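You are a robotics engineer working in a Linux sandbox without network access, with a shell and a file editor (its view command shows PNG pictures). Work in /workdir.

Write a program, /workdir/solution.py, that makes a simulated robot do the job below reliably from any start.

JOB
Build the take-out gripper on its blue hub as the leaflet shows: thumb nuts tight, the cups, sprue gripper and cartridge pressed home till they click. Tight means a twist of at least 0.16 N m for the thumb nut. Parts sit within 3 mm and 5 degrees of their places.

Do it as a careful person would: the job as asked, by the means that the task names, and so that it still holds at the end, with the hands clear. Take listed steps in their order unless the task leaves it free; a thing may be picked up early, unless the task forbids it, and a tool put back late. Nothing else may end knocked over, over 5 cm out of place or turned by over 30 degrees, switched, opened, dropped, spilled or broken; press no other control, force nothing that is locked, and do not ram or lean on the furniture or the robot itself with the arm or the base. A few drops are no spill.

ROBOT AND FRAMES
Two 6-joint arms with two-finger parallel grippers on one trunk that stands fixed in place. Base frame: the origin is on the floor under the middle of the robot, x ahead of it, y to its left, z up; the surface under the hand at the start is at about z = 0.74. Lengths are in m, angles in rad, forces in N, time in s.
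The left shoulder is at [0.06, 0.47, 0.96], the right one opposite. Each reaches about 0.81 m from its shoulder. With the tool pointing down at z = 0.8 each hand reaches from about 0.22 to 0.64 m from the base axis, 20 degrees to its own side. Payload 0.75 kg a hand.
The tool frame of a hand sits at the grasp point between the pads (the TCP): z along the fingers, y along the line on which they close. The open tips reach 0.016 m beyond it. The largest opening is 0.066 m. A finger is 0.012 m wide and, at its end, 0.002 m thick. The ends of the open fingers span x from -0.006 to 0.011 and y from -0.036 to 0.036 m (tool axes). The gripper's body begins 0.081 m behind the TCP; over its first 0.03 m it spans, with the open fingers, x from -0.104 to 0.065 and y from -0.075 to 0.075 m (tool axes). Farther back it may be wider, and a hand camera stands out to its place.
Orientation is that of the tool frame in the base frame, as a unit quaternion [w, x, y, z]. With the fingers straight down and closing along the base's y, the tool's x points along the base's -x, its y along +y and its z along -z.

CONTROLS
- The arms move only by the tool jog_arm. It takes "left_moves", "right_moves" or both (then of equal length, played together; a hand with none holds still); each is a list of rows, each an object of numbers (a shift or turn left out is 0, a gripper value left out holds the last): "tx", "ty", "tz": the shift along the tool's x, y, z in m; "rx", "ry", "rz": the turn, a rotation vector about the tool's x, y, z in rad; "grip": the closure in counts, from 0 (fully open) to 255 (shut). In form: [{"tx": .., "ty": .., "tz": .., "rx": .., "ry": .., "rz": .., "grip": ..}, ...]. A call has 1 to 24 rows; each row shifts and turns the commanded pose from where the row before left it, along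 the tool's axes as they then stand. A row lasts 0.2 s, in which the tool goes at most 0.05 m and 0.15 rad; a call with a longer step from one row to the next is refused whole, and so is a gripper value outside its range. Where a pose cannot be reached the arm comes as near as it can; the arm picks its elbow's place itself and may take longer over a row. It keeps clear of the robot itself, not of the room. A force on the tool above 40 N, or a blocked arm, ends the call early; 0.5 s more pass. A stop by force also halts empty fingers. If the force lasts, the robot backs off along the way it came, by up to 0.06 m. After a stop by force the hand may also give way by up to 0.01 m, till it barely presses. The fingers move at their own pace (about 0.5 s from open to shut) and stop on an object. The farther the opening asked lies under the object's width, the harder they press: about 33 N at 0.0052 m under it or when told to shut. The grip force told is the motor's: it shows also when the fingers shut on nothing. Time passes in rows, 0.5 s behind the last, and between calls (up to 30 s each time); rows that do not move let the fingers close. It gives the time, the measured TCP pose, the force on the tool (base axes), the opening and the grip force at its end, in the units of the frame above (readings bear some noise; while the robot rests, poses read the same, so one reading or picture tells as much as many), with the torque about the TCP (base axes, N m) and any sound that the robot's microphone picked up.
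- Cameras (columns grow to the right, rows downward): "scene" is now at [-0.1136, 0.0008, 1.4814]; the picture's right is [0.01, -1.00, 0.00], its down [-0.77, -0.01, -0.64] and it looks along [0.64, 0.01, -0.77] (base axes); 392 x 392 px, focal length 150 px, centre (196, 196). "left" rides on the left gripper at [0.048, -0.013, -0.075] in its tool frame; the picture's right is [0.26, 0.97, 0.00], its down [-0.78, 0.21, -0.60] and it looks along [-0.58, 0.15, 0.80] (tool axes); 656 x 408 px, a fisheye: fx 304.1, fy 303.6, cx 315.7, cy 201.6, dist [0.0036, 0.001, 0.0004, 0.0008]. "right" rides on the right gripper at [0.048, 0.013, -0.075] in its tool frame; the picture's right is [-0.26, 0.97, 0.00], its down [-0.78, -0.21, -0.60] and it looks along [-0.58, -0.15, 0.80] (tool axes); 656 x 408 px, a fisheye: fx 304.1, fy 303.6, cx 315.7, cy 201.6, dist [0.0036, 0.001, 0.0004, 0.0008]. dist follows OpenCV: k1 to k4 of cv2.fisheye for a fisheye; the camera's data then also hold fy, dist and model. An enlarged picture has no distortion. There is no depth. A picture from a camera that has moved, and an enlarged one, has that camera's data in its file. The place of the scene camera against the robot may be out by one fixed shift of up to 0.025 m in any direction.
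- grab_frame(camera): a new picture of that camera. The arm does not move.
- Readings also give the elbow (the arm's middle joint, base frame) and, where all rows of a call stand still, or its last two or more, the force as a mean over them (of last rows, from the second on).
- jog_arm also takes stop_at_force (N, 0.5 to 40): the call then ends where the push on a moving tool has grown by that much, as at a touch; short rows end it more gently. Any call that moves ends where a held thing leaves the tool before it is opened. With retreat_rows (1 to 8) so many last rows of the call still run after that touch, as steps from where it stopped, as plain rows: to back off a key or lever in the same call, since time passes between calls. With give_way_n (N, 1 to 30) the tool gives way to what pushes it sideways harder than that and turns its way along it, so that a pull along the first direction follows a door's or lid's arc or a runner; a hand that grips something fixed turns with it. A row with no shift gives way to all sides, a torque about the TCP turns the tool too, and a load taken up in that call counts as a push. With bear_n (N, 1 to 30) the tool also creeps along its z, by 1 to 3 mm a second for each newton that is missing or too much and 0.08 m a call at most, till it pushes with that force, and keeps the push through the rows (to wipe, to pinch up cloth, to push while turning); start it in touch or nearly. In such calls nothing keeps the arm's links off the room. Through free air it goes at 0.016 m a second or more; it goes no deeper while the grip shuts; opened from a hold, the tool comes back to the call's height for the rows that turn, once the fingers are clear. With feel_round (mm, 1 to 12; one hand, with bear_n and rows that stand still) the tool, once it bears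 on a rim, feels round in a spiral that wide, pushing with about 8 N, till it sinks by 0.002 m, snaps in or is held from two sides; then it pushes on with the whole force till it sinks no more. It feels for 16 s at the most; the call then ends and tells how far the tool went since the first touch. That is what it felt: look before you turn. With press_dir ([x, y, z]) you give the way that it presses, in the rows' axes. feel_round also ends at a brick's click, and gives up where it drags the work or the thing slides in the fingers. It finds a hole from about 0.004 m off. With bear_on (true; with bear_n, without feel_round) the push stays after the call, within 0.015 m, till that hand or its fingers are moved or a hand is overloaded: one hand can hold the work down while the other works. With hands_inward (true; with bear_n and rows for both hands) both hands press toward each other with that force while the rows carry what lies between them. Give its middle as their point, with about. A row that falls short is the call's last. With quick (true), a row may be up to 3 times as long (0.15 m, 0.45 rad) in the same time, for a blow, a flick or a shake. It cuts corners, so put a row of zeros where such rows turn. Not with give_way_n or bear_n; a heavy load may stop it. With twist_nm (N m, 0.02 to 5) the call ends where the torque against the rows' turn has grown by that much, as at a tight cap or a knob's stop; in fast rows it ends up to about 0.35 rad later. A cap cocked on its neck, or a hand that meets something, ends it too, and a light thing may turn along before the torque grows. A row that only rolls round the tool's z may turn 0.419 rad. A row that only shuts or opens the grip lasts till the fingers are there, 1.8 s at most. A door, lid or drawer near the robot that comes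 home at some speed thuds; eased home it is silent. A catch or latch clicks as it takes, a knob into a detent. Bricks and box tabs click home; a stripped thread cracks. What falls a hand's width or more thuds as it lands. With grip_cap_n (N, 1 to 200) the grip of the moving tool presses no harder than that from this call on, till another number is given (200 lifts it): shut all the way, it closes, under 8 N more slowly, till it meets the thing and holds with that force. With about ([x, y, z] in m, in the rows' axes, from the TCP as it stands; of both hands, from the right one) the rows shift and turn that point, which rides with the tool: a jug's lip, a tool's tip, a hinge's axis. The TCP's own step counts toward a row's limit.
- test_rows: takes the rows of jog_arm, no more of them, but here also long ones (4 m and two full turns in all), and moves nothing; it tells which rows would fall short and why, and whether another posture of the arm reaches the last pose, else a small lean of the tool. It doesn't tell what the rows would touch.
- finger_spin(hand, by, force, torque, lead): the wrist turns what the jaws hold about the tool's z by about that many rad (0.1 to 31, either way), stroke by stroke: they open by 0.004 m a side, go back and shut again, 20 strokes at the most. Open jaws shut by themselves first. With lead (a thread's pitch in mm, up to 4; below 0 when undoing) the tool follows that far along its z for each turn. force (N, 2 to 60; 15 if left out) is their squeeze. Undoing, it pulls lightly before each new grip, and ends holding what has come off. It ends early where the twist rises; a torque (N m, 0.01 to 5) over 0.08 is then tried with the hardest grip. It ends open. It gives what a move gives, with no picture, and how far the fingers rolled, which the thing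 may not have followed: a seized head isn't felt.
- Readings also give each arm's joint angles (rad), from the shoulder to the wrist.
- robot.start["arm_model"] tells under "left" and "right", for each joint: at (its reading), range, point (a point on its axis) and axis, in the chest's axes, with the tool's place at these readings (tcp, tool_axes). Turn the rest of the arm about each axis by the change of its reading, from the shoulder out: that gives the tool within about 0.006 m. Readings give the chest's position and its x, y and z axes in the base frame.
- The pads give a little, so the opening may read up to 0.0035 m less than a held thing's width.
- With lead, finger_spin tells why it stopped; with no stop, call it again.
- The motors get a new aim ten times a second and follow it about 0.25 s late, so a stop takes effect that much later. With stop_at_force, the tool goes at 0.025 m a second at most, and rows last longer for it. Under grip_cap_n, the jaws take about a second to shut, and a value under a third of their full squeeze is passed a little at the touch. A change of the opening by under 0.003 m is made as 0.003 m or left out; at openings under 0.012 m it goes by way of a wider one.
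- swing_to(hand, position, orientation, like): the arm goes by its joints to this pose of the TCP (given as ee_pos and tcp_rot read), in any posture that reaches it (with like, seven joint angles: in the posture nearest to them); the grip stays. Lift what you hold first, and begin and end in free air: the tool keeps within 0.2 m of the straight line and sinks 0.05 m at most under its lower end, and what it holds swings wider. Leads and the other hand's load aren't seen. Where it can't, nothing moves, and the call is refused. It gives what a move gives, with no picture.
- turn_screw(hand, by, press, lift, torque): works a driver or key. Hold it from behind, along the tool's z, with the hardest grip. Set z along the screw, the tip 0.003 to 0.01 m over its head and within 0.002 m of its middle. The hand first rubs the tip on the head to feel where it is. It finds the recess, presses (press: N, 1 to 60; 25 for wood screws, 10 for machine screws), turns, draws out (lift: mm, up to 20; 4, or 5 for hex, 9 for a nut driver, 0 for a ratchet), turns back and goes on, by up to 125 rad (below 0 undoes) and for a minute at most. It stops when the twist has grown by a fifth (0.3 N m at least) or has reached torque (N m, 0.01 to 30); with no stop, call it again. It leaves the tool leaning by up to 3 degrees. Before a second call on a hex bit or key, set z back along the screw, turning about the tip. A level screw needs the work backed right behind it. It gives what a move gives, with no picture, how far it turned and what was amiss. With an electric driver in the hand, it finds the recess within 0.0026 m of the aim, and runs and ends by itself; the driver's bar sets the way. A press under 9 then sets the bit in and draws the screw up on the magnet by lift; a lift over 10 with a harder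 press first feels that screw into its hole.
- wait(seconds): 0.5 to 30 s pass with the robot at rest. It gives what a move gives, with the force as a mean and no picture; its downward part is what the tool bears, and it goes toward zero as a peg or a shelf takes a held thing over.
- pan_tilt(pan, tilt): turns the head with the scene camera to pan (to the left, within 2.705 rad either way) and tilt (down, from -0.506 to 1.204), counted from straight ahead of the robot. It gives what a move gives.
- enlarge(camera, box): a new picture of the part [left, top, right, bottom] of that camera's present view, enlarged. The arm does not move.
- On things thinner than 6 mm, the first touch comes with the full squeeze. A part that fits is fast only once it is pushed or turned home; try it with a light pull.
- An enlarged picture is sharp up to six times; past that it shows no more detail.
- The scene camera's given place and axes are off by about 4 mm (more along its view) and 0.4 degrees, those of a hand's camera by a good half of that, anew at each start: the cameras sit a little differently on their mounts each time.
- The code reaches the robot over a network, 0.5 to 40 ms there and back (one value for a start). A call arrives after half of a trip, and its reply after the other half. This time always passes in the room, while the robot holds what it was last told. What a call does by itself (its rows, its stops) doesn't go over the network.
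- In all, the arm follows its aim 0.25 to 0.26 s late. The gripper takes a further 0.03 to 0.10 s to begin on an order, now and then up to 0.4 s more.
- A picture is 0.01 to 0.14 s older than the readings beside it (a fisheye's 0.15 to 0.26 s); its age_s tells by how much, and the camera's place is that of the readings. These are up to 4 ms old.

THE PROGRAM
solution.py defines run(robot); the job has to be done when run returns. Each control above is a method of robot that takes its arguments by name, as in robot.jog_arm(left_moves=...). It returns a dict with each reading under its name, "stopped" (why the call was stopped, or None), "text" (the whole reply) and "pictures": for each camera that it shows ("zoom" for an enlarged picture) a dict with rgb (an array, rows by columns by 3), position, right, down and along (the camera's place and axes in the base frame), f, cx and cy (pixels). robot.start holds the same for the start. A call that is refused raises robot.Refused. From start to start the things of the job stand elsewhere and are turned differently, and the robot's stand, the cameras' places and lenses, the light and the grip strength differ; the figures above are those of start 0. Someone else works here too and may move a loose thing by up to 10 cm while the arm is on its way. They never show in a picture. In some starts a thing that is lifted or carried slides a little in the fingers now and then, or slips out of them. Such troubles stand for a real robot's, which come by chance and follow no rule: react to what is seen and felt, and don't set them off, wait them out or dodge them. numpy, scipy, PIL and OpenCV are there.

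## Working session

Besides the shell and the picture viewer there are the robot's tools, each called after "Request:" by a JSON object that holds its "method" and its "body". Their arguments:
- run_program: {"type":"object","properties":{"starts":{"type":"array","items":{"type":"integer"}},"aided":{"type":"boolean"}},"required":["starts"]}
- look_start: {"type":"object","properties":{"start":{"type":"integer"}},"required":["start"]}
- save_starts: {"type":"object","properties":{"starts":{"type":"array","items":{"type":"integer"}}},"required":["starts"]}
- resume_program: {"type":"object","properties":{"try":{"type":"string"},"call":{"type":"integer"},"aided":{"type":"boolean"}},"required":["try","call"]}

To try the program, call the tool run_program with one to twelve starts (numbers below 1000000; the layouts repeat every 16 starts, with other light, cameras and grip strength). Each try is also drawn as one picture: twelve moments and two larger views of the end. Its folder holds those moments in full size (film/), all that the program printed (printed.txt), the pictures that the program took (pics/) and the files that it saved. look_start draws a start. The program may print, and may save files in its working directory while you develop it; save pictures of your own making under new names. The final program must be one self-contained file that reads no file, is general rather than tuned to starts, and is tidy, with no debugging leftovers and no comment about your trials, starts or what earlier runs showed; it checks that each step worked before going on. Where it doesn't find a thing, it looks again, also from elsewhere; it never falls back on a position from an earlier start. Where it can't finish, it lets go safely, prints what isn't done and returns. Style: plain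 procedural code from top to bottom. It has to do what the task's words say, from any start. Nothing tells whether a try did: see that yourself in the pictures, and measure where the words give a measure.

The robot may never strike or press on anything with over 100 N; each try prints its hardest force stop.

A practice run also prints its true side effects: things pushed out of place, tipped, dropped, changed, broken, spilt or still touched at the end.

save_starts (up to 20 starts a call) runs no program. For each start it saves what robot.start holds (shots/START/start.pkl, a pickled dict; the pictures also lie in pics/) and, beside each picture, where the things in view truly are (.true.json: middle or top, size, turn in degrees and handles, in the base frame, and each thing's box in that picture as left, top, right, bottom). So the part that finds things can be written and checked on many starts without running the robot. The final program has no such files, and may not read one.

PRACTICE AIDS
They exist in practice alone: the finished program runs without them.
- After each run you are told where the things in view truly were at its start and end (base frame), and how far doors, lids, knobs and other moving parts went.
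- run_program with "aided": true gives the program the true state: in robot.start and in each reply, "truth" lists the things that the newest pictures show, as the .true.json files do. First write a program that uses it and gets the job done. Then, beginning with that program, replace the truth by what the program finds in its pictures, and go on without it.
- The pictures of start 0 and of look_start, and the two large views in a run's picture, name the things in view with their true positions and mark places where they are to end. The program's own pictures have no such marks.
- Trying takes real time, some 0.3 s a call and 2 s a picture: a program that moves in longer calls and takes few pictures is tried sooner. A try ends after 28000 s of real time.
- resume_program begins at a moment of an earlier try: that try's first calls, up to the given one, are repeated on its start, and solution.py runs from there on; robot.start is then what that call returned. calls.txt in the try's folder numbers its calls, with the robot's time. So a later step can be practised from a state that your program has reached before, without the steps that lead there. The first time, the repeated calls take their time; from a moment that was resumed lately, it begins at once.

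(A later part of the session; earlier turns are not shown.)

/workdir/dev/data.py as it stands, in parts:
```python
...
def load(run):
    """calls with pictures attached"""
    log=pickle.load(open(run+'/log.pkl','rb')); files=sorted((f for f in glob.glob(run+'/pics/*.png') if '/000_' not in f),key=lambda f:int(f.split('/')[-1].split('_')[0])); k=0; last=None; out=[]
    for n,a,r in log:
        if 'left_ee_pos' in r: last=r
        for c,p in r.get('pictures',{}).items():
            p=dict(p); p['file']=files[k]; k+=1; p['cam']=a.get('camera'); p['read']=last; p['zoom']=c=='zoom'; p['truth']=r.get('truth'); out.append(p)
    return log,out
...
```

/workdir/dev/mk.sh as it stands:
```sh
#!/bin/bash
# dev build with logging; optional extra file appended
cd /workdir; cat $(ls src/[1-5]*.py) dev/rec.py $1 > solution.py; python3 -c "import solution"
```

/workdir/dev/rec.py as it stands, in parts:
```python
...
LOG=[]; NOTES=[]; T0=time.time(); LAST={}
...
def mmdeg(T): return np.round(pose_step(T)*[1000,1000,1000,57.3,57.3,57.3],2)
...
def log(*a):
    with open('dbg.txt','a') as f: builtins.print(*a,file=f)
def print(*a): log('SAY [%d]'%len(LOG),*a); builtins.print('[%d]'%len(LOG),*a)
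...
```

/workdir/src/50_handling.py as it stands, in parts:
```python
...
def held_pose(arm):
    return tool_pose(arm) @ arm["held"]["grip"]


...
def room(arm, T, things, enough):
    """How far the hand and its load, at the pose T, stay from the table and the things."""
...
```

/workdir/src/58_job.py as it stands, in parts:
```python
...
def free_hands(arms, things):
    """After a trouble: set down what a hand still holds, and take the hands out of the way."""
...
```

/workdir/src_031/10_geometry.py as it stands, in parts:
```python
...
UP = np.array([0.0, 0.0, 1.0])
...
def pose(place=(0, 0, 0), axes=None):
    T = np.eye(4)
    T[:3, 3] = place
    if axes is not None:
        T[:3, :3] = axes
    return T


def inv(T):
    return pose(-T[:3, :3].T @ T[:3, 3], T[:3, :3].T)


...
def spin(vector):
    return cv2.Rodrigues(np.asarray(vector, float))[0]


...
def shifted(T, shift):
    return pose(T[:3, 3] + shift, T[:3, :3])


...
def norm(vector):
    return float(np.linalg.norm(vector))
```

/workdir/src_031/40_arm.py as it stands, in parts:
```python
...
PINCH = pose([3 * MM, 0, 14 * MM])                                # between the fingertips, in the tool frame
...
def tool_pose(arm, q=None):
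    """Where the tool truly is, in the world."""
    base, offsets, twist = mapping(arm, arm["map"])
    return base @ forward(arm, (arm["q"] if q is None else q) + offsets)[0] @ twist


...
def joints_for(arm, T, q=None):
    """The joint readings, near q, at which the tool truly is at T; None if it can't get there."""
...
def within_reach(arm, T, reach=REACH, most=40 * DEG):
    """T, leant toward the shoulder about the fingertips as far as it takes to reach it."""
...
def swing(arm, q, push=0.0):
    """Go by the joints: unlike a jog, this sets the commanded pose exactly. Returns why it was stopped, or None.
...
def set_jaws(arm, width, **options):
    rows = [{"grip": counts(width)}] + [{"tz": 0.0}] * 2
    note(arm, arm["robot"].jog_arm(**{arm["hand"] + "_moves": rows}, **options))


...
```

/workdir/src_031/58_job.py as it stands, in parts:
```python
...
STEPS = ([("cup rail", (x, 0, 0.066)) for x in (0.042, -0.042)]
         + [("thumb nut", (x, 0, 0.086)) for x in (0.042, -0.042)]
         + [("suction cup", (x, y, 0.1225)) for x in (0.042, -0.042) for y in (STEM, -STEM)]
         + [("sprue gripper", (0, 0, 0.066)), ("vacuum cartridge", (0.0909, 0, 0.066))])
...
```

```bash
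cd /workdir && cat > dev/x4.py <<'E'

# experiment: let parts fall on purpose, to practise the recovery
import os
RNG=np.random.default_rng(); DROPS={}; ARMED=[False]
_send,_travel,_fit_part=send,travel,fit_part
def travel(arm,goal,things):
    h=arm['held']; ARMED[0]=h is not None and DROPS.get(h['name'],0)>0 and RNG.random()<0.75
    try: _travel(arm,goal,things)
    finally: ARMED[0]=False
def send(arm,aims,rests=1,**o):
    if not ARMED[0] or len(aims)<5: return _send(arm,aims,rests,**o)
    ARMED[0]=False; DROPS[arm['held']['name']]-=1; k=RNG.integers(2,len(aims)); _send(arm,aims[:k],0)
    wild=RNG.random()<0.6
    if wild:
        T=shifted(tool_pose(arm),UP*0.02); v=np.r_[RNG.normal(size=2),0]; T=T@PINCH@pose(axes=spin(v/norm(v)*RNG.uniform(0.2,0.55)))@inv(PINCH)
        q=joints_for(arm,within_reach(arm,T),arm['q'])
        if q is not None and room(arm,within_reach(arm,T),THINGS[0],0.01)>0.008: _send(arm,[q],1)
    log('DROP',len(LOG),arm['held']['name'],arm['hand'],'wild' if wild else '',mmdeg(held_pose(arm)))
    set_jaws(arm,0.055); set_jaws(arm,0); swing(arm,arm['q'])
    return 'the held thing left the tool'
THINGS=[None]
def fit_part(head,arms,things,name,seat):
    THINGS[0]=things
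    try: _fit_part(head,arms,things,name,seat)
    except Trouble as t: print('GAVE UP',t); free_hands(arms,things); return
def tighten(arm,nut,things): pass
_make_fast=make_fast
def make_fast(arms,part,seat,things):
    if part['name']=='thumb nut': part['fitted']=part['entered']=True; part['pose']=shifted(seat,UP*0.006)
    else: _make_fast(arms,part,seat,things)
_survey=survey; FAILS=[0]
def survey(head,arms,things,wanted,first=0):
    if first>5: FAILS[0]+=1; raise KeyboardInterrupt
    _survey(head,arms,things,wanted,first)
    tr=[e[2]['truth'] for e in LOG if e[2].get('truth')]
    if tr: log('  TRUTH',[(np.round((np.array(t.get('centre',t.get('top',[0,0,0])))-[0.515,-0.065,0.74])*1000).tolist(),t.get('size')) for t in tr[-1] if t['name']==wanted])
_fp2=fit_part
def fit_part(head,arms,things,name,seat):
    try: _fp2(head,arms,things,name,seat)
    except KeyboardInterrupt: print('GAVE UP',name)
if RNG.random()<0.6: STEPS=[STEPS[0],STEPS[2]]; DROPS.update({'cup rail':3,'thumb nut':3})
else: STEPS=[STEPS[0],STEPS[4],STEPS[8],STEPS[9]]; DROPS.update({'suction cup':2,'sprue gripper':2,'vacuum cartridge':2})
E
dev/mk.sh dev/x4.py && cp -r src src_032 && python3 - <<'E'
import pickle
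L=pickle.load(open('/workdir/runs/031_start55/log.pkl','rb'))
t=[e[2]['truth'] for e in L[:300] if e[2].get('truth')]
print(len(t)); print([x for x in t[-1] if 'rail' in x['name']])
E
```

```text
300
[{'name': 'cup rail', 'centre': [0.423, 0.017, 0.756], 'size': [0.13, 0.02, 0.063], 'yaw': -70.0, 'tilt': 79, 'foot_top_z': [0.74, 0.772]}, {'name': 'cup rail', 'centre': [0.557, -0.066, 0.837], 'size': [0.13, 0.02, 0.063], 'yaw': -90.0, 'tilt': 0, 'foot_top_z': [0.806, 0.869]}]
```

```bash
cd /workdir && sed -i "s/t.get('size')) for t in tr/t.get('yaw'),t.get('tilt')) for t in tr/" dev/x4.py && dev/mk.sh dev/x4.py
```

```text
(no output)
```

Request:
{"method": "run_program", "body": {"starts": [60,61,62,63,64,65,66,67,68,69,70,71], "aided": true}}

```text
start 60: the program crashed; ended at 104 s after 98 calls; force stops 0; side effects: none; picture: runs/032_start60/film.png
truly, at the start (base frame, m): cup rail middle [0.537, 0.135, 0.771], turned -96.0 degrees; cup rail middle [0.616, 0.133, 0.771], turned -92.0 degrees; thumb nut middle [0.48, 0.183, 0.747], turned -74.0 degrees; suction cup middle [0.543, -0.195, 0.763], turned -104.0 degrees; suction cup middle [0.527, -0.257, 0.763], turned -104.0 degrees; thumb nut middle [0.38, 0.04, 0.747], turned -58.0 degrees; suction cup middle [0.605, -0.211, 0.763], turned -104.0 degrees; suction cup middle [0.589, -0.273, 0.763], turned -104.0 degrees; sprue gripper middle [0.359, -0.115, 0.78], turned -81.0 degrees; vacuum cartridge middle [0.369, -0.182, 0.771], turned -81.0 degrees; parts block middle [0.364, -0.149, 0.749], turned -81.0 degrees; peg board middle [0.566, -0.234, 0.748], turned -104.0 degrees; scrap tray middle [0.525, 0.44, 0.755], turned -90.0 degrees
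truly, at the end (base frame, m): cup rail middle [0.537, 0.135, 0.771], turned -96.0 degrees; cup rail middle [0.616, 0.133, 0.771], turned -92.0 degrees; thumb nut middle [0.48, 0.183, 0.747], turned -74.0 degrees; suction cup middle [0.527, -0.257, 0.763], turned -104.0 degrees; thumb nut middle [0.38, 0.04, 0.747], turned -58.0 degrees; suction cup middle [0.589, -0.273, 0.763], turned -104.0 degrees; sprue gripper middle [0.359, -0.115, 0.78], turned -81.0 degrees; vacuum cartridge middle [0.369, -0.182, 0.771], turned -81.0 degrees; filter middle [0.485, 0.565, 0.771], turned -90.0 degrees; scrap tray middle [0.525, 0.44, 0.755], turned -90.0 degrees; filter block middle [0.485, 0.565, 0.749], turned -90.0 degrees; parts block middle [0.364, -0.149, 0.749], turned -81.0 degrees; peg board middle [0.566, -0.234, 0.748], turned -104.0 degrees
Traceback (most recent call last):
  File "solution.py", line 1705, in run
    try: _run(Rec(robot)); log('END',len(LOG),'real %.0f cpu %.0f'%(time.time()-T0,time.process_time()))
         ~~~~^^^^^^^^^^^^
  File "solution.py", line 1650, in run
    fit_part(head, arms, things, name, pose(place))
    ~~~~~~~~^^^^^^^^^^^^^^^^^^^^^^^^^^^^^^^^^^^^^^^
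  File "solution.py", line 1746, in fit_part
    try: _fp2(head,arms,things,name,seat)
         ~~~~^^^^^^^^^^^^^^^^^^^^^^^^^^^^
  File "solution.py", line 1731, in fit_part
    try: _fit_part(head,arms,things,name,seat)
         ~~~~~~~~~^^^^^^^^^^^^^^^^^^^^^^^^^^^^
  File "solution.py", line 1622, in fit_part
    plan = take(arms, things, loose(things, name), seat)
  File "solution.py", line 1354, in take
    plan = plan_part(arms, things, parts, seat)
  File "solution.py", line 1311, in plan_part
    options += carries(arms, ["right"], thing, turned(name, seat), HOLDS[name], ENTRY[name][0] * MM + 0.010, things)
               ~~~~~~~^^^^^^^^^^^^^^^^^^^^^^^^^^^^^^^^^^^^^^^^^^^^^^^^^^^^^^^^^^^^^^^^^^^^^^^^^^^^^^^^^^^^^^^^^^^^^^
  File "solution.py", line 1295, in carries
    more = HOLDS[name] * fallen + RAIL_HOLDS * (name == "cup rail")
           ~~~~~~~~~~~~^~~~~~~~
TypeError: can't multiply sequence by non-int of type 'numpy.bool'

start 61: the program crashed; ended at 106 s after 92 calls; force stops 0; side effects: none; picture: runs/032_start61/film.png
truly, at the start (base frame, m): cup rail middle [0.533, 0.111, 0.771], turned -87.0 degrees; cup rail middle [0.588, 0.175, 0.771], turned -98.0 degrees; thumb nut middle [0.413, 0.111, 0.747], turned -58.0 degrees; suction cup middle [0.535, -0.262, 0.763], turned -110.0 degrees; suction cup middle [0.513, -0.322, 0.763], turned -110.0 degrees; thumb nut middle [0.366, -0.009, 0.747], turned -105.0 degrees; suction cup middle [0.595, -0.284, 0.763], turned -110.0 degrees; suction cup middle [0.573, -0.345, 0.763], turned -110.0 degrees; sprue gripper middle [0.395, -0.227, 0.78], turned -120.0 degrees; vacuum cartridge middle [0.362, -0.286, 0.771], turned -120.0 degrees; parts block middle [0.378, -0.256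, 0.749], turned -120.0 degrees; peg board middle [0.554, -0.303, 0.748], turned -110.0 degrees
truly, at the end (base frame, m): cup rail middle [0.533, 0.111, 0.771], turned -87.0 degrees; cup rail middle [0.588, 0.175, 0.771], turned -98.0 degrees; thumb nut middle [0.413, 0.111, 0.747], turned -58.0 degrees; suction cup middle [0.535, -0.262, 0.763], turned -110.0 degrees; suction cup middle [0.513, -0.322, 0.763], turned -110.0 degrees; thumb nut middle [0.366, -0.009, 0.747], turned -105.0 degrees; suction cup middle [0.595, -0.284, 0.763], turned -110.0 degrees; suction cup middle [0.573, -0.345, 0.763], turned -110.0 degrees; sprue gripper middle [0.395, -0.227, 0.78], turned -120.0 degrees; vacuum cartridge middle [0.362, -0.286, 0.771], turned -120.0 degrees; parts block middle [0.378, -0.256, 0.749], turned -120.0 degrees; filter middle [0.485, 0.565, 0.771], turned -90.0 degrees; scrap tray middle [0.525, 0.44, 0.755], turned -90.0 degrees; filter block middle [0.485, 0.565, 0.749], turned -90.0 degrees; peg board middle [0.554, -0.303, 0.748], turned -110.0 degrees
Traceback (most recent call last):
  File "solution.py", line 1705, in run
    try: _run(Rec(robot)); log('END',len(LOG),'real %.0f cpu %.0f'%(time.time()-T0,time.process_time()))
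         ~~~~^^^^^^^^^^^^
  File "solution.py", line 1650, in run
    fit_part(head, arms, things, name, pose(place))
    ~~~~~~~~^^^^^^^^^^^^^^^^^^^^^^^^^^^^^^^^^^^^^^^
  File "solution.py", line 1746, in fit_part
    try: _fp2(head,arms,things,name,seat)
         ~~~~^^^^^^^^^^^^^^^^^^^^^^^^^^^^
  File "solution.py", line 1731, in fit_part
    try: _fit_part(head,arms,things,name,seat)
         ~~~~~~~~~^^^^^^^^^^^^^^^^^^^^^^^^^^^^
  File "solution.py", line 1622, in fit_part
    plan = take(arms, things, loose(things, name), seat)
  File "solution.py", line 1354, in take
    plan = plan_part(arms, things, parts, seat)
  File "solution.py", line 1311, in plan_part
    options += carries(arms, ["right"], thing, turned(name, seat), HOLDS[name], ENTRY[name][0] * MM + 0.010, things)
               ~~~~~~~^^^^^^^^^^^^^^^^^^^^^^^^^^^^^^^^^^^^^^^^^^^^^^^^^^^^^^^^^^^^^^^^^^^^^^^^^^^^^^^^^^^^^^^^^^^^^^
  File "solution.py", line 1295, in carries
    more = HOLDS[name] * fallen + RAIL_HOLDS * (name == "cup rail")
           ~~~~~~~~~~~~^~~~~~~~
TypeError: can't multiply sequence by non-int of type 'numpy.bool'

start 62: the program crashed; ended at 105 s after 92 calls; force stops 0; side effects: none; picture: runs/032_start62/film.png
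truly, at the start (base frame, m): cup rail middle [0.498, 0.12, 0.771], turned -90.0 degrees; cup rail middle [0.587, 0.087, 0.771], turned -95.0 degrees; thumb nut middle [0.559, 0.194, 0.747], turned -65.0 degrees; suction cup middle [0.515, -0.299, 0.763], turned -73.0 degrees; suction cup middle [0.534, -0.36, 0.763], turned -73.0 degrees; thumb nut middle [0.342, -0.007, 0.747], turned -112.0 degrees; suction cup middle [0.577, -0.28, 0.763], turned -73.0 degrees; suction cup middle [0.595, -0.342, 0.763], turned -73.0 degrees; sprue gripper middle [0.432, -0.208, 0.78], turned -101.0 degrees; vacuum cartridge middle [0.419, -0.275, 0.771], turned -101.0 degrees; filter middle [0.485, 0.565, 0.771], turned -90.0 degrees; parts block middle [0.425, -0.241, 0.749], turned -101.0 degrees; filter block middle [0.485, 0.565, 0.749], turned -90.0 degrees; peg board middle [0.555, -0.32, 0.748], turned -73.0 degrees; clogged filter middle [0.615, 0.565, 0.765], turned -90.0 degrees; scrap tray middle [0.525, 0.44, 0.755], turned -90.0 degrees
truly, at the end (base frame, m): cup rail middle [0.498, 0.12, 0.771], turned -90.0 degrees; cup rail middle [0.587, 0.087, 0.771], turned -95.0 degrees; thumb nut middle [0.559, 0.194, 0.747], turned -65.0 degrees; suction cup middle [0.515, -0.299, 0.763], turned -73.0 degrees; suction cup middle [0.534, -0.36, 0.763], turned -73.0 degrees; thumb nut middle [0.342, -0.007, 0.747], turned -112.0 degrees; suction cup middle [0.577, -0.28, 0.763], turned -73.0 degrees; suction cup middle [0.595, -0.342, 0.763], turned -73.0 degrees; sprue gripper middle [0.432, -0.208, 0.78], turned -101.0 degrees; vacuum cartridge middle [0.419, -0.275, 0.771], turned -101.0 degrees; parts block middle [0.425, -0.241, 0.749], turned -101.0 degrees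; scrap tray middle [0.525, 0.44, 0.755], turned -90.0 degrees; filter middle [0.485, 0.565, 0.771], turned -90.0 degrees; filter block middle [0.485, 0.565, 0.749], turned -90.0 degrees; peg board middle [0.555, -0.32, 0.748], turned -73.0 degrees; clogged filter middle [0.615, 0.565, 0.765], turned -90.0 degrees
Traceback (most recent call last):
  File "solution.py", line 1705, in run
    try: _run(Rec(robot)); log('END',len(LOG),'real %.0f cpu %.0f'%(time.time()-T0,time.process_time()))
         ~~~~^^^^^^^^^^^^
  File "solution.py", line 1650, in run
    fit_part(head, arms, things, name, pose(place))
    ~~~~~~~~^^^^^^^^^^^^^^^^^^^^^^^^^^^^^^^^^^^^^^^
  File "solution.py", line 1746, in fit_part
    try: _fp2(head,arms,things,name,seat)
         ~~~~^^^^^^^^^^^^^^^^^^^^^^^^^^^^
  File "solution.py", line 1731, in fit_part
    try: _fit_part(head,arms,things,name,seat)
         ~~~~~~~~~^^^^^^^^^^^^^^^^^^^^^^^^^^^^
  File "solution.py", line 1622, in fit_part
    plan = take(arms, things, loose(things, name), seat)
  File "solution.py", line 1354, in take
    plan = plan_part(arms, things, parts, seat)
  File "solution.py", line 1311, in plan_part
    options += carries(arms, ["right"], thing, turned(name, seat), HOLDS[name], ENTRY[name][0] * MM + 0.010, things)
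               ~~~~~~~^^^^^^^^^^^^^^^^^^^^^^^^^^^^^^^^^^^^^^^^^^^^^^^^^^^^^^^^^^^^^^^^^^^^^^^^^^^^^^^^^^^^^^^^^^^^^^
  File "solution.py", line 1295, in carries
    more = HOLDS[name] * fallen + RAIL_HOLDS * (name == "cup rail")
           ~~~~~~~~~~~~^~~~~~~~
TypeError: can't multiply sequence by non-int of type 'numpy.bool'

start 63: the program crashed; ended at 105 s after 98 calls; force stops 0; side effects: none; picture: runs/032_start63/film.png
truly, at the start (base frame, m): cup rail middle [0.407, 0.14, 0.771], turned -101.0 degrees; cup rail middle [0.584, 0.076, 0.771], turned -58.0 degrees; thumb nut middle [0.474, 0.187, 0.747], turned -111.0 degrees; suction cup middle [0.578, -0.268, 0.763], turned -105.0 degrees; suction cup middle [0.562, -0.33, 0.763], turned -105.0 degrees; thumb nut middle [0.352, 0.001, 0.747], turned -84.0 degrees; suction cup middle [0.64, -0.284, 0.763], turned -105.0 degrees; suction cup middle [0.624, -0.346, 0.763], turned -105.0 degrees; sprue gripper middle [0.418, -0.215, 0.78], turned -54.0 degrees; vacuum cartridge middle [0.458, -0.27, 0.771], turned -54.0 degrees; parts block middle [0.438, -0.242, 0.749], turned -54.0 degrees; peg board middle [0.601, -0.307, 0.748], turned -105.0 degrees
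truly, at the end (base frame, m): cup rail middle [0.407, 0.14, 0.771], turned -101.0 degrees; cup rail middle [0.584, 0.076, 0.771], turned -58.0 degrees; thumb nut middle [0.474, 0.187, 0.747], turned -111.0 degrees; suction cup middle [0.578, -0.268, 0.763], turned -105.0 degrees; suction cup middle [0.562, -0.33, 0.763], turned -105.0 degrees; thumb nut middle [0.352, 0.001, 0.747], turned -84.0 degrees; suction cup middle [0.64, -0.284, 0.763], turned -105.0 degrees; suction cup middle [0.624, -0.346, 0.763], turned -105.0 degrees; sprue gripper middle [0.418, -0.215, 0.78], turned -54.0 degrees; vacuum cartridge middle [0.458, -0.27, 0.771], turned -54.0 degrees; parts block middle [0.438, -0.242, 0.749], turned -54.0 degrees; filter middle [0.485, 0.565, 0.771], turned -90.0 degrees; scrap tray middle [0.525, 0.44, 0.755], turned -90.0 degrees; filter block middle [0.485, 0.565, 0.749], turned -90.0 degrees; peg board middle [0.601, -0.307, 0.748], turned -105.0 degrees
Traceback (most recent call last):
  File "solution.py", line 1705, in run
    try: _run(Rec(robot)); log('END',len(LOG),'real %.0f cpu %.0f'%(time.time()-T0,time.process_time()))
         ~~~~^^^^^^^^^^^^
  File "solution.py", line 1650, in run
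    fit_part(head, arms, things, name, pose(place))
    ~~~~~~~~^^^^^^^^^^^^^^^^^^^^^^^^^^^^^^^^^^^^^^^
  File "solution.py", line 1746, in fit_part
    try: _fp2(head,arms,things,name,seat)
         ~~~~^^^^^^^^^^^^^^^^^^^^^^^^^^^^
  File "solution.py", line 1731, in fit_part
    try: _fit_part(head,arms,things,name,seat)
         ~~~~~~~~~^^^^^^^^^^^^^^^^^^^^^^^^^^^^
  File "solution.py", line 1622, in fit_part
    plan = take(arms, things, loose(things, name), seat)
  File "solution.py", line 1354, in take
    plan = plan_part(arms, things, parts, seat)
  File "solution.py", line 1311, in plan_part
    options += carries(arms, ["right"], thing, turned(name, seat), HOLDS[name], ENTRY[name][0] * MM + 0.010, things)
               ~~~~~~~^^^^^^^^^^^^^^^^^^^^^^^^^^^^^^^^^^^^^^^^^^^^^^^^^^^^^^^^^^^^^^^^^^^^^^^^^^^^^^^^^^^^^^^^^^^^^^
  File "solution.py", line 1295, in carries
    more = HOLDS[name] * fallen + RAIL_HOLDS * (name == "cup rail")
           ~~~~~~~~~~~~^~~~~~~~
TypeError: can't multiply sequence by non-int of type 'numpy.bool'

start 64: the program crashed; ended at 121 s after 92 calls; force stops 0; side effects: none; picture: runs/032_start64/film.png
truly, at the start (base frame, m): cup rail middle [0.547, 0.144, 0.771], turned -85.0 degrees; cup rail middle [0.592, 0.13, 0.771], turned -87.0 degrees; thumb nut middle [0.424, 0.143, 0.747], turned -73.0 degrees; suction cup middle [0.513, -0.211, 0.763], turned -86.0 degrees; suction cup middle [0.518, -0.275, 0.763], turned -86.0 degrees; thumb nut middle [0.487, 0.082, 0.747], turned -64.0 degrees; suction cup middle [0.577, -0.207, 0.763], turned -86.0 degrees; suction cup middle [0.582, -0.271, 0.763], turned -86.0 degrees; sprue gripper middle [0.375, -0.142, 0.78], turned -89.0 degrees; vacuum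 cartridge middle [0.376, -0.21, 0.771], turned -89.0 degrees; parts block middle [0.376, -0.176, 0.749], turned -89.0 degrees; peg board middle [0.547, -0.241, 0.748], turned -86.0 degrees
truly, at the end (base frame, m): cup rail middle [0.547, 0.144, 0.771], turned -85.0 degrees; cup rail middle [0.592, 0.13, 0.771], turned -87.0 degrees; thumb nut middle [0.424, 0.143, 0.747], turned -73.0 degrees; suction cup middle [0.513, -0.211, 0.763], turned -86.0 degrees; suction cup middle [0.518, -0.275, 0.763], turned -86.0 degrees; thumb nut middle [0.487, 0.082, 0.747], turned -64.0 degrees; suction cup middle [0.577, -0.207, 0.763], turned -86.0 degrees; suction cup middle [0.582, -0.271, 0.763], turned -86.0 degrees; sprue gripper middle [0.375, -0.142, 0.78], turned -89.0 degrees; vacuum cartridge middle [0.376, -0.21, 0.771], turned -89.0 degrees; parts block middle [0.376, -0.176, 0.749], turned -89.0 degrees; filter middle [0.485, 0.565, 0.771], turned -90.0 degrees; scrap tray middle [0.525, 0.44, 0.755], turned -90.0 degrees; filter block middle [0.485, 0.565, 0.749], turned -90.0 degrees; peg board middle [0.547, -0.241, 0.748], turned -86.0 degrees
Traceback (most recent call last):
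  File "solution.py", line 1705, in run
    try: _run(Rec(robot)); log('END',len(LOG),'real %.0f cpu %.0f'%(time.time()-T0,time.process_time()))
         ~~~~^^^^^^^^^^^^
  File "solution.py", line 1650, in run
    fit_part(head, arms, things, name, pose(place))
    ~~~~~~~~^^^^^^^^^^^^^^^^^^^^^^^^^^^^^^^^^^^^^^^
  File "solution.py", line 1746, in fit_part
    try: _fp2(head,arms,things,name,seat)
         ~~~~^^^^^^^^^^^^^^^^^^^^^^^^^^^^
  File "solution.py", line 1731, in fit_part
    try: _fit_part(head,arms,things,name,seat)
         ~~~~~~~~~^^^^^^^^^^^^^^^^^^^^^^^^^^^^
  File "solution.py", line 1622, in fit_part
    plan = take(arms, things, loose(things, name), seat)
  File "solution.py", line 1354, in take
    plan = plan_part(arms, things, parts, seat)
  File "solution.py", line 1311, in plan_part
    options += carries(arms, ["right"], thing, turned(name, seat), HOLDS[name], ENTRY[name][0] * MM + 0.010, things)
               ~~~~~~~^^^^^^^^^^^^^^^^^^^^^^^^^^^^^^^^^^^^^^^^^^^^^^^^^^^^^^^^^^^^^^^^^^^^^^^^^^^^^^^^^^^^^^^^^^^^^^
  File "solution.py", line 1295, in carries
    more = HOLDS[name] * fallen + RAIL_HOLDS * (name == "cup rail")
           ~~~~~~~~~~~~^~~~~~~~
TypeError: can't multiply sequence by non-int of type 'numpy.bool'

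start 65: the program crashed; ended at 104 s after 92 calls; force stops 0; side effects: none; picture: runs/032_start65/film.png
truly, at the start (base frame, m): cup rail middle [0.408, 0.115, 0.771], turned -93.0 degrees; cup rail middle [0.574, 0.17, 0.771], turned -60.0 degrees; thumb nut middle [0.459, 0.183, 0.747], turned -91.0 degrees; suction cup middle [0.498, -0.185, 0.763], turned -86.0 degrees; suction cup middle [0.503, -0.249, 0.763], turned -86.0 degrees; thumb nut middle [0.486, 0.082, 0.747], turned -71.0 degrees; suction cup middle [0.562, -0.18, 0.763], turned -86.0 degrees; suction cup middle [0.567, -0.244, 0.763], turned -86.0 degrees; sprue gripper middle [0.345, -0.186, 0.78], turned -72.0 degrees; vacuum cartridge middle [0.365, -0.251, 0.771], turned -72.0 degrees; parts block middle [0.355, -0.219, 0.749], turned -72.0 degrees; peg board middle [0.532, -0.215, 0.748], turned -86.0 degrees
truly, at the end (base frame, m): cup rail middle [0.408, 0.115, 0.771], turned -93.0 degrees; cup rail middle [0.574, 0.17, 0.771], turned -60.0 degrees; thumb nut middle [0.459, 0.183, 0.747], turned -91.0 degrees; suction cup middle [0.498, -0.185, 0.763], turned -86.0 degrees; suction cup middle [0.503, -0.249, 0.763], turned -86.0 degrees; thumb nut middle [0.486, 0.082, 0.747], turned -71.0 degrees; suction cup middle [0.567, -0.244, 0.763], turned -86.0 degrees; sprue gripper middle [0.345, -0.186, 0.78], turned -72.0 degrees; vacuum cartridge middle [0.365, -0.251, 0.771], turned -72.0 degrees; parts block middle [0.355, -0.219, 0.749], turned -72.0 degrees; filter middle [0.485, 0.565, 0.771], turned -90.0 degrees; scrap tray middle [0.525, 0.44, 0.755], turned -90.0 degrees; filter block middle [0.485, 0.565, 0.749], turned -90.0 degrees; peg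 board middle [0.532, -0.215, 0.748], turned -86.0 degrees
Traceback (most recent call last):
  File "solution.py", line 1705, in run
    try: _run(Rec(robot)); log('END',len(LOG),'real %.0f cpu %.0f'%(time.time()-T0,time.process_time()))
         ~~~~^^^^^^^^^^^^
  File "solution.py", line 1650, in run
    fit_part(head, arms, things, name, pose(place))
    ~~~~~~~~^^^^^^^^^^^^^^^^^^^^^^^^^^^^^^^^^^^^^^^
  File "solution.py", line 1746, in fit_part
    try: _fp2(head,arms,things,name,seat)
         ~~~~^^^^^^^^^^^^^^^^^^^^^^^^^^^^
  File "solution.py", line 1731, in fit_part
    try: _fit_part(head,arms,things,name,seat)
         ~~~~~~~~~^^^^^^^^^^^^^^^^^^^^^^^^^^^^
  File "solution.py", line 1622, in fit_part
    plan = take(arms, things, loose(things, name), seat)
  File "solution.py", line 1354, in take
    plan = plan_part(arms, things, parts, seat)
  File "solution.py", line 1311, in plan_part
    options += carries(arms, ["right"], thing, turned(name, seat), HOLDS[name], ENTRY[name][0] * MM + 0.010, things)
               ~~~~~~~^^^^^^^^^^^^^^^^^^^^^^^^^^^^^^^^^^^^^^^^^^^^^^^^^^^^^^^^^^^^^^^^^^^^^^^^^^^^^^^^^^^^^^^^^^^^^^
  File "solution.py", line 1295, in carries
    more = HOLDS[name] * fallen + RAIL_HOLDS * (name == "cup rail")
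           ~~~~~~~~~~~~^~~~~~~~
TypeError: can't multiply sequence by non-int of type 'numpy.bool'

start 66: the program crashed; ended at 103 s after 92 calls; force stops 0; side effects: none; picture: runs/032_start66/film.png
truly, at the start (base frame, m): cup rail middle [0.527, 0.109, 0.771], turned -92.0 degrees; cup rail middle [0.574, 0.119, 0.771], turned -96.0 degrees; thumb nut middle [0.563, 0.216, 0.747], turned -123.0 degrees; suction cup middle [0.529, -0.275, 0.763], turned -89.0 degrees; suction cup middle [0.53, -0.339, 0.763], turned -89.0 degrees; thumb nut middle [0.35, 0.025, 0.747], turned -60.0 degrees; suction cup middle [0.593, -0.275, 0.763], turned -89.0 degrees; suction cup middle [0.593, -0.339, 0.763], turned -89.0 degrees; sprue gripper middle [0.391, -0.199, 0.78], turned -77.0 degrees; vacuum cartridge middle [0.407, -0.265, 0.771], turned -77.0 degrees; parts block middle [0.399, -0.232, 0.749], turned -77.0 degrees; peg board middle [0.561, -0.307, 0.748], turned -89.0 degrees
truly, at the end (base frame, m): cup rail middle [0.527, 0.109, 0.771], turned -92.0 degrees; cup rail middle [0.574, 0.119, 0.771], turned -96.0 degrees; thumb nut middle [0.563, 0.216, 0.747], turned -123.0 degrees; suction cup middle [0.529, -0.275, 0.763], turned -89.0 degrees; suction cup middle [0.53, -0.339, 0.763], turned -89.0 degrees; thumb nut middle [0.35, 0.025, 0.747], turned -60.0 degrees; suction cup middle [0.593, -0.275, 0.763], turned -89.0 degrees; suction cup middle [0.593, -0.339, 0.763], turned -89.0 degrees; sprue gripper middle [0.391, -0.199, 0.78], turned -77.0 degrees; vacuum cartridge middle [0.407, -0.265, 0.771], turned -77.0 degrees; parts block middle [0.399, -0.232, 0.749], turned -77.0 degrees; filter middle [0.485, 0.565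, 0.771], turned -90.0 degrees; scrap tray middle [0.525, 0.44, 0.755], turned -90.0 degrees; filter block middle [0.485, 0.565, 0.749], turned -90.0 degrees; peg board middle [0.561, -0.307, 0.748], turned -89.0 degrees
Traceback (most recent call last):
  File "solution.py", line 1705, in run
    try: _run(Rec(robot)); log('END',len(LOG),'real %.0f cpu %.0f'%(time.time()-T0,time.process_time()))
         ~~~~^^^^^^^^^^^^
  File "solution.py", line 1650, in run
    fit_part(head, arms, things, name, pose(place))
    ~~~~~~~~^^^^^^^^^^^^^^^^^^^^^^^^^^^^^^^^^^^^^^^
  File "solution.py", line 1746, in fit_part
    try: _fp2(head,arms,things,name,seat)
         ~~~~^^^^^^^^^^^^^^^^^^^^^^^^^^^^
  File "solution.py", line 1731, in fit_part
    try: _fit_part(head,arms,things,name,seat)
         ~~~~~~~~~^^^^^^^^^^^^^^^^^^^^^^^^^^^^
  File "solution.py", line 1622, in fit_part
    plan = take(arms, things, loose(things, name), seat)
  File "solution.py", line 1354, in take
    plan = plan_part(arms, things, parts, seat)
  File "solution.py", line 1311, in plan_part
    options += carries(arms, ["right"], thing, turned(name, seat), HOLDS[name], ENTRY[name][0] * MM + 0.010, things)
               ~~~~~~~^^^^^^^^^^^^^^^^^^^^^^^^^^^^^^^^^^^^^^^^^^^^^^^^^^^^^^^^^^^^^^^^^^^^^^^^^^^^^^^^^^^^^^^^^^^^^^
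  File "solution.py", line 1295, in carries
    more = HOLDS[name] * fallen + RAIL_HOLDS * (name == "cup rail")
           ~~~~~~~~~~~~^~~~~~~~
TypeError: can't multiply sequence by non-int of type 'numpy.bool'

start 67: the program crashed; ended at 120 s after 92 calls; force stops 0; side effects: none; picture: runs/032_start67/film.png
truly, at the start (base frame, m): cup rail middle [0.538, 0.148, 0.771], turned -100.0 degrees; cup rail middle [0.591, 0.136, 0.771], turned -96.0 degrees; thumb nut middle [0.383, 0.169, 0.747], turned -113.0 degrees; suction cup middle [0.588, -0.274, 0.763], turned -66.0 degrees; suction cup middle [0.614, -0.332, 0.763], turned -66.0 degrees; thumb nut middle [0.399, -0.003, 0.747], turned -121.0 degrees; suction cup middle [0.646, -0.248, 0.763], turned -66.0 degrees; suction cup middle [0.672, -0.306, 0.763], turned -66.0 degrees; sprue gripper middle [0.424, -0.145, 0.78], turned -74.0 degrees; vacuum cartridge middle [0.443, -0.21, 0.771], turned -74.0 degrees; parts block middle [0.434, -0.178, 0.749], turned -74.0 degrees; gripper leaflet middle [0.737, 0.024, 0.873], turned -92.0 degrees
truly, at the end (base frame, m): cup rail middle [0.538, 0.148, 0.771], turned -100.0 degrees; cup rail middle [0.591, 0.136, 0.771], turned -96.0 degrees; thumb nut middle [0.383, 0.169, 0.747], turned -113.0 degrees; suction cup middle [0.588, -0.274, 0.763], turned -66.0 degrees; suction cup middle [0.614, -0.332, 0.763], turned -66.0 degrees; thumb nut middle [0.399, -0.003, 0.747], turned -121.0 degrees; suction cup middle [0.646, -0.248, 0.763], turned -66.0 degrees; suction cup middle [0.672, -0.306, 0.763], turned -66.0 degrees; sprue gripper middle [0.424, -0.145, 0.78], turned -74.0 degrees; vacuum cartridge middle [0.443,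 -0.21, 0.771], turned -74.0 degrees; scrap tray middle [0.525, 0.44, 0.755], turned -90.0 degrees; filter block middle [0.485, 0.565, 0.749], turned -90.0 degrees; parts block middle [0.434, -0.178, 0.749], turned -74.0 degrees; clogged filter middle [0.615, 0.565, 0.765], turned -90.0 degrees; peg board middle [0.63, -0.29, 0.748], turned -66.0 degrees
Traceback (most recent call last):
  File "solution.py", line 1705, in run
    try: _run(Rec(robot)); log('END',len(LOG),'real %.0f cpu %.0f'%(time.time()-T0,time.process_time()))
         ~~~~^^^^^^^^^^^^
  File "solution.py", line 1650, in run
    fit_part(head, arms, things, name, pose(place))
    ~~~~~~~~^^^^^^^^^^^^^^^^^^^^^^^^^^^^^^^^^^^^^^^
  File "solution.py", line 1746, in fit_part
    try: _fp2(head,arms,things,name,seat)
         ~~~~^^^^^^^^^^^^^^^^^^^^^^^^^^^^
  File "solution.py", line 1731, in fit_part
    try: _fit_part(head,arms,things,name,seat)
         ~~~~~~~~~^^^^^^^^^^^^^^^^^^^^^^^^^^^^
  File "solution.py", line 1622, in fit_part
    plan = take(arms, things, loose(things, name), seat)
  File "solution.py", line 1354, in take
    plan = plan_part(arms, things, parts, seat)
  File "solution.py", line 1311, in plan_part
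    options += carries(arms, ["right"], thing, turned(name, seat), HOLDS[name], ENTRY[name][0] * MM + 0.010, things)
               ~~~~~~~^^^^^^^^^^^^^^^^^^^^^^^^^^^^^^^^^^^^^^^^^^^^^^^^^^^^^^^^^^^^^^^^^^^^^^^^^^^^^^^^^^^^^^^^^^^^^^
  File "solution.py", line 1295, in carries
    more = HOLDS[name] * fallen + RAIL_HOLDS * (name == "cup rail")
           ~~~~~~~~~~~~^~~~~~~~
TypeError: can't multiply sequence by non-int of type 'numpy.bool'

start 68: the program crashed; ended at 107 s after 92 calls; force stops 0; side effects: none; picture: runs/032_start68/film.png
truly, at the start (base frame, m): cup rail middle [0.504, 0.171, 0.771], turned -85.0 degrees; cup rail middle [0.65, 0.051, 0.771], turned -81.0 degrees; thumb nut middle [0.581, 0.197, 0.747], turned -119.0 degrees; suction cup middle [0.498, -0.277, 0.763], turned -63.0 degrees; suction cup middle [0.527, -0.334, 0.763], turned -63.0 degrees; thumb nut middle [0.441, 0.133, 0.747], turned -128.0 degrees; suction cup middle [0.555, -0.247, 0.763], turned -63.0 degrees; suction cup middle [0.584, -0.305, 0.763], turned -63.0 degrees; sprue gripper middle [0.378, -0.165, 0.78], turned -106.0 degrees; vacuum cartridge middle [0.359, -0.23, 0.771], turned -106.0 degrees; parts block middle [0.368, -0.198, 0.749], turned -106.0 degrees; peg board middle [0.541, -0.291, 0.748], turned -63.0 degrees
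truly, at the end (base frame, m): cup rail middle [0.504, 0.171, 0.771], turned -85.0 degrees; cup rail middle [0.65, 0.051, 0.771], turned -81.0 degrees; thumb nut middle [0.581, 0.197, 0.747], turned -119.0 degrees; suction cup middle [0.498, -0.277, 0.763], turned -63.0 degrees; suction cup middle [0.527, -0.334, 0.763], turned -63.0 degrees; thumb nut middle [0.441, 0.133, 0.747], turned -128.0 degrees; suction cup middle [0.555, -0.247, 0.763], turned -63.0 degrees; suction cup middle [0.584, -0.305, 0.763], turned -63.0 degrees; sprue gripper middle [0.378, -0.165, 0.78], turned -106.0 degrees; vacuum cartridge middle [0.359, -0.23, 0.771], turned -106.0 degrees; parts block middle [0.368, -0.198, 0.749], turned -106.0 degrees; filter middle [0.485, 0.565, 0.771], turned -90.0 degrees; scrap tray middle [0.525, 0.44, 0.755], turned -90.0 degrees; filter block middle [0.485, 0.565, 0.749], turned -90.0 degrees; peg board middle [0.541, -0.291, 0.748], turned -63.0 degrees
Traceback (most recent call last):
  File "solution.py", line 1705, in run
    try: _run(Rec(robot)); log('END',len(LOG),'real %.0f cpu %.0f'%(time.time()-T0,time.process_time()))
         ~~~~^^^^^^^^^^^^
  File "solution.py", line 1650, in run
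    fit_part(head, arms, things, name, pose(place))
    ~~~~~~~~^^^^^^^^^^^^^^^^^^^^^^^^^^^^^^^^^^^^^^^
  File "solution.py", line 1746, in fit_part
    try: _fp2(head,arms,things,name,seat)
         ~~~~^^^^^^^^^^^^^^^^^^^^^^^^^^^^
  File "solution.py", line 1731, in fit_part
    try: _fit_part(head,arms,things,name,seat)
         ~~~~~~~~~^^^^^^^^^^^^^^^^^^^^^^^^^^^^
  File "solution.py", line 1622, in fit_part
    plan = take(arms, things, loose(things, name), seat)
  File "solution.py", line 1354, in take
    plan = plan_part(arms, things, parts, seat)
  File "solution.py", line 1311, in plan_part
    options += carries(arms, ["right"], thing, turned(name, seat), HOLDS[name], ENTRY[name][0] * MM + 0.010, things)
               ~~~~~~~^^^^^^^^^^^^^^^^^^^^^^^^^^^^^^^^^^^^^^^^^^^^^^^^^^^^^^^^^^^^^^^^^^^^^^^^^^^^^^^^^^^^^^^^^^^^^^
  File "solution.py", line 1295, in carries
    more = HOLDS[name] * fallen + RAIL_HOLDS * (name == "cup rail")
           ~~~~~~~~~~~~^~~~~~~~
TypeError: can't multiply sequence by non-int of type 'numpy.bool'

start 69: the program crashed; ended at 106 s after 92 calls; force stops 0; side effects: none; picture: runs/032_start69/film.png
truly, at the start (base frame, m): cup rail middle [0.522, 0.172, 0.771], turned -102.0 degrees; cup rail middle [0.612, 0.065, 0.771], turned -78.0 degrees; thumb nut middle [0.374, 0.056, 0.747], turned -102.0 degrees; suction cup middle [0.51, -0.218, 0.763], turned -113.0 degrees; suction cup middle [0.485, -0.277, 0.763], turned -113.0 degrees; thumb nut middle [0.476, 0.037, 0.747], turned -105.0 degrees; suction cup middle [0.569, -0.243, 0.763], turned -113.0 degrees; suction cup middle [0.544, -0.302, 0.763], turned -113.0 degrees; sprue gripper middle [0.344, -0.224, 0.78], turned -72.0 degrees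; vacuum cartridge middle [0.365, -0.288, 0.771], turned -72.0 degrees; parts block middle [0.355, -0.256, 0.749], turned -72.0 degrees; peg board middle [0.527, -0.26, 0.748], turned -113.0 degrees
truly, at the end (base frame, m): cup rail middle [0.522, 0.172, 0.771], turned -102.0 degrees; cup rail middle [0.612, 0.065, 0.771], turned -78.0 degrees; thumb nut middle [0.374, 0.056, 0.747], turned -102.0 degrees; suction cup middle [0.51, -0.218, 0.763], turned -113.0 degrees; suction cup middle [0.485, -0.277, 0.763], turned -113.0 degrees; thumb nut middle [0.476, 0.037, 0.747], turned -105.0 degrees; suction cup middle [0.569, -0.243, 0.763], turned -113.0 degrees; suction cup middle [0.544, -0.302, 0.763], turned -113.0 degrees; sprue gripper middle [0.344, -0.224, 0.78], turned -72.0 degrees; vacuum cartridge middle [0.365, -0.288, 0.771], turned -72.0 degrees; parts block middle [0.355, -0.256, 0.749], turned -72.0 degrees; scrap tray middle [0.525, 0.44, 0.755], turned -90.0 degrees; filter block middle [0.485, 0.565, 0.749], turned -90.0 degrees; peg board middle [0.527, -0.26, 0.748], turned -113.0 degrees
Traceback (most recent call last):
  File "solution.py", line 1705, in run
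    try: _run(Rec(robot)); log('END',len(LOG),'real %.0f cpu %.0f'%(time.time()-T0,time.process_time()))
         ~~~~^^^^^^^^^^^^
  File "solution.py", line 1650, in run
    fit_part(head, arms, things, name, pose(place))
    ~~~~~~~~^^^^^^^^^^^^^^^^^^^^^^^^^^^^^^^^^^^^^^^
  File "solution.py", line 1746, in fit_part
    try: _fp2(head,arms,things,name,seat)
         ~~~~^^^^^^^^^^^^^^^^^^^^^^^^^^^^
  File "solution.py", line 1731, in fit_part
    try: _fit_part(head,arms,things,name,seat)
         ~~~~~~~~~^^^^^^^^^^^^^^^^^^^^^^^^^^^^
  File "solution.py", line 1622, in fit_part
    plan = take(arms, things, loose(things, name), seat)
  File "solution.py", line 1354, in take
    plan = plan_part(arms, things, parts, seat)
  File "solution.py", line 1311, in plan_part
    options += carries(arms, ["right"], thing, turned(name, seat), HOLDS[name], ENTRY[name][0] * MM + 0.010, things)
               ~~~~~~~^^^^^^^^^^^^^^^^^^^^^^^^^^^^^^^^^^^^^^^^^^^^^^^^^^^^^^^^^^^^^^^^^^^^^^^^^^^^^^^^^^^^^^^^^^^^^^
  File "solution.py", line 1295, in carries
    more = HOLDS[name] * fallen + RAIL_HOLDS * (name == "cup rail")
           ~~~~~~~~~~~~^~~~~~~~
TypeError: can't multiply sequence by non-int of type 'numpy.bool'

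start 70: the program crashed; ended at 108 s after 98 calls; force stops 0; side effects: none; picture: runs/032_start70/film.png
truly, at the start (base frame, m): cup rail middle [0.503, 0.13, 0.771], turned -92.0 degrees; cup rail middle [0.668, 0.081, 0.771], turned -118.0 degrees; thumb nut middle [0.344, 0.132, 0.747], turned -102.0 degrees; suction cup middle [0.547, -0.226, 0.763], turned -90.0 degrees; suction cup middle [0.547, -0.29, 0.763], turned -90.0 degrees; thumb nut middle [0.443, 0.088, 0.747], turned -80.0 degrees; suction cup middle [0.611, -0.226, 0.763], turned -90.0 degrees; suction cup middle [0.611, -0.29, 0.763], turned -90.0 degrees; sprue gripper middle [0.346, -0.192, 0.78], turned -107.0 degrees; vacuum cartridge middle [0.326, -0.257, 0.771], turned -107.0 degrees; parts block middle [0.336, -0.225, 0.749], turned -107.0 degrees; peg board middle [0.579, -0.258, 0.748], turned -90.0 degrees
truly, at the end (base frame, m): cup rail middle [0.503, 0.13, 0.771], turned -92.0 degrees; cup rail middle [0.668, 0.081, 0.771], turned -118.0 degrees; thumb nut middle [0.344, 0.132, 0.747], turned -102.0 degrees; suction cup middle [0.547, -0.226, 0.763], turned -90.0 degrees; suction cup middle [0.547, -0.29, 0.763], turned -90.0 degrees; thumb nut middle [0.443, 0.088, 0.747], turned -80.0 degrees; suction cup middle [0.611, -0.226, 0.763], turned -90.0 degrees; suction cup middle [0.611, -0.29, 0.763], turned -90.0 degrees; sprue gripper middle [0.346, -0.192, 0.78], turned -107.0 degrees; vacuum cartridge middle [0.326, -0.257, 0.771], turned -107.0 degrees; parts block middle [0.336, -0.225, 0.749], turned -107.0 degrees; filter middle [0.485, 0.565, 0.771], turned -90.0 degrees; scrap tray middle [0.525, 0.44, 0.755], turned -90.0 degrees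; filter block middle [0.485, 0.565, 0.749], turned -90.0 degrees; peg board middle [0.579, -0.258, 0.748], turned -90.0 degrees; clogged filter middle [0.615, 0.565, 0.765], turned -90.0 degrees
Traceback (most recent call last):
  File "solution.py", line 1705, in run
    try: _run(Rec(robot)); log('END',len(LOG),'real %.0f cpu %.0f'%(time.time()-T0,time.process_time()))
         ~~~~^^^^^^^^^^^^
  File "solution.py", line 1650, in run
    fit_part(head, arms, things, name, pose(place))
    ~~~~~~~~^^^^^^^^^^^^^^^^^^^^^^^^^^^^^^^^^^^^^^^
  File "solution.py", line 1746, in fit_part
    try: _fp2(head,arms,things,name,seat)
         ~~~~^^^^^^^^^^^^^^^^^^^^^^^^^^^^
  File "solution.py", line 1731, in fit_part
    try: _fit_part(head,arms,things,name,seat)
         ~~~~~~~~~^^^^^^^^^^^^^^^^^^^^^^^^^^^^
  File "solution.py", line 1622, in fit_part
    plan = take(arms, things, loose(things, name), seat)
  File "solution.py", line 1354, in take
    plan = plan_part(arms, things, parts, seat)
  File "solution.py", line 1311, in plan_part
    options += carries(arms, ["right"], thing, turned(name, seat), HOLDS[name], ENTRY[name][0] * MM + 0.010, things)
               ~~~~~~~^^^^^^^^^^^^^^^^^^^^^^^^^^^^^^^^^^^^^^^^^^^^^^^^^^^^^^^^^^^^^^^^^^^^^^^^^^^^^^^^^^^^^^^^^^^^^^
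  File "solution.py", line 1295, in carries
    more = HOLDS[name] * fallen + RAIL_HOLDS * (name == "cup rail")
           ~~~~~~~~~~~~^~~~~~~~
TypeError: can't multiply sequence by non-int of type 'numpy.bool'

start 71: the program crashed; ended at 107 s after 92 calls; force stops 0; side effects: none; picture: runs/032_start71/film.png
truly, at the start (base frame, m): cup rail middle [0.537, 0.129, 0.771], turned -105.0 degrees; cup rail middle [0.657, 0.116, 0.771], turned -101.0 degrees; thumb nut middle [0.412, 0.097, 0.747], turned -62.0 degrees; suction cup middle [0.504, -0.291, 0.763], turned -70.0 degrees; suction cup middle [0.526, -0.351, 0.763], turned -70.0 degrees; thumb nut middle [0.546, 0.032, 0.747], turned -102.0 degrees; suction cup middle [0.565, -0.27, 0.763], turned -70.0 degrees; suction cup middle [0.586, -0.33, 0.763], turned -70.0 degrees; sprue gripper middle [0.402, -0.226, 0.78], turned -106.0 degrees; vacuum cartridge middle [0.383, -0.291, 0.771], turned -106.0 degrees; parts block middle [0.392, -0.258, 0.749], turned -106.0 degrees; peg board middle [0.545, -0.31, 0.748], turned -70.0 degrees
truly, at the end (base frame, m): cup rail middle [0.537, 0.129, 0.771], turned -105.0 degrees; cup rail middle [0.657, 0.116, 0.771], turned -101.0 degrees; thumb nut middle [0.412, 0.097, 0.747], turned -62.0 degrees; suction cup middle [0.504, -0.291, 0.763], turned -70.0 degrees; suction cup middle [0.526, -0.351, 0.763], turned -70.0 degrees; thumb nut middle [0.546, 0.032, 0.747], turned -102.0 degrees; suction cup middle [0.565, -0.27, 0.763], turned -70.0 degrees; suction cup middle [0.586, -0.33, 0.763], turned -70.0 degrees; sprue gripper middle [0.402, -0.226, 0.78], turned -106.0 degrees; vacuum cartridge middle [0.383, -0.291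, 0.771], turned -106.0 degrees; parts block middle [0.392, -0.258, 0.749], turned -106.0 degrees; filter middle [0.485, 0.565, 0.771], turned -90.0 degrees; scrap tray middle [0.525, 0.44, 0.755], turned -90.0 degrees; filter block middle [0.485, 0.565, 0.749], turned -90.0 degrees; peg board middle [0.545, -0.31, 0.748], turned -70.0 degrees
Traceback (most recent call last):
  File "solution.py", line 1705, in run
    try: _run(Rec(robot)); log('END',len(LOG),'real %.0f cpu %.0f'%(time.time()-T0,time.process_time()))
         ~~~~^^^^^^^^^^^^
  File "solution.py", line 1650, in run
    fit_part(head, arms, things, name, pose(place))
    ~~~~~~~~^^^^^^^^^^^^^^^^^^^^^^^^^^^^^^^^^^^^^^^
  File "solution.py", line 1746, in fit_part
    try: _fp2(head,arms,things,name,seat)
         ~~~~^^^^^^^^^^^^^^^^^^^^^^^^^^^^
  File "solution.py", line 1731, in fit_part
    try: _fit_part(head,arms,things,name,seat)
         ~~~~~~~~~^^^^^^^^^^^^^^^^^^^^^^^^^^^^
  File "solution.py", line 1622, in fit_part
    plan = take(arms, things, loose(things, name), seat)
  File "solution.py", line 1354, in take
    plan = plan_part(arms, things, parts, seat)
  File "solution.py", line 1311, in plan_part
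    options += carries(arms, ["right"], thing, turned(name, seat), HOLDS[name], ENTRY[name][0] * MM + 0.010, things)
               ~~~~~~~^^^^^^^^^^^^^^^^^^^^^^^^^^^^^^^^^^^^^^^^^^^^^^^^^^^^^^^^^^^^^^^^^^^^^^^^^^^^^^^^^^^^^^^^^^^^^^
  File "solution.py", line 1295, in carries
    more = HOLDS[name] * fallen + RAIL_HOLDS * (name == "cup rail")
           ~~~~~~~~~~~~^~~~~~~~
TypeError: can't multiply sequence by non-int of type 'numpy.bool'
```

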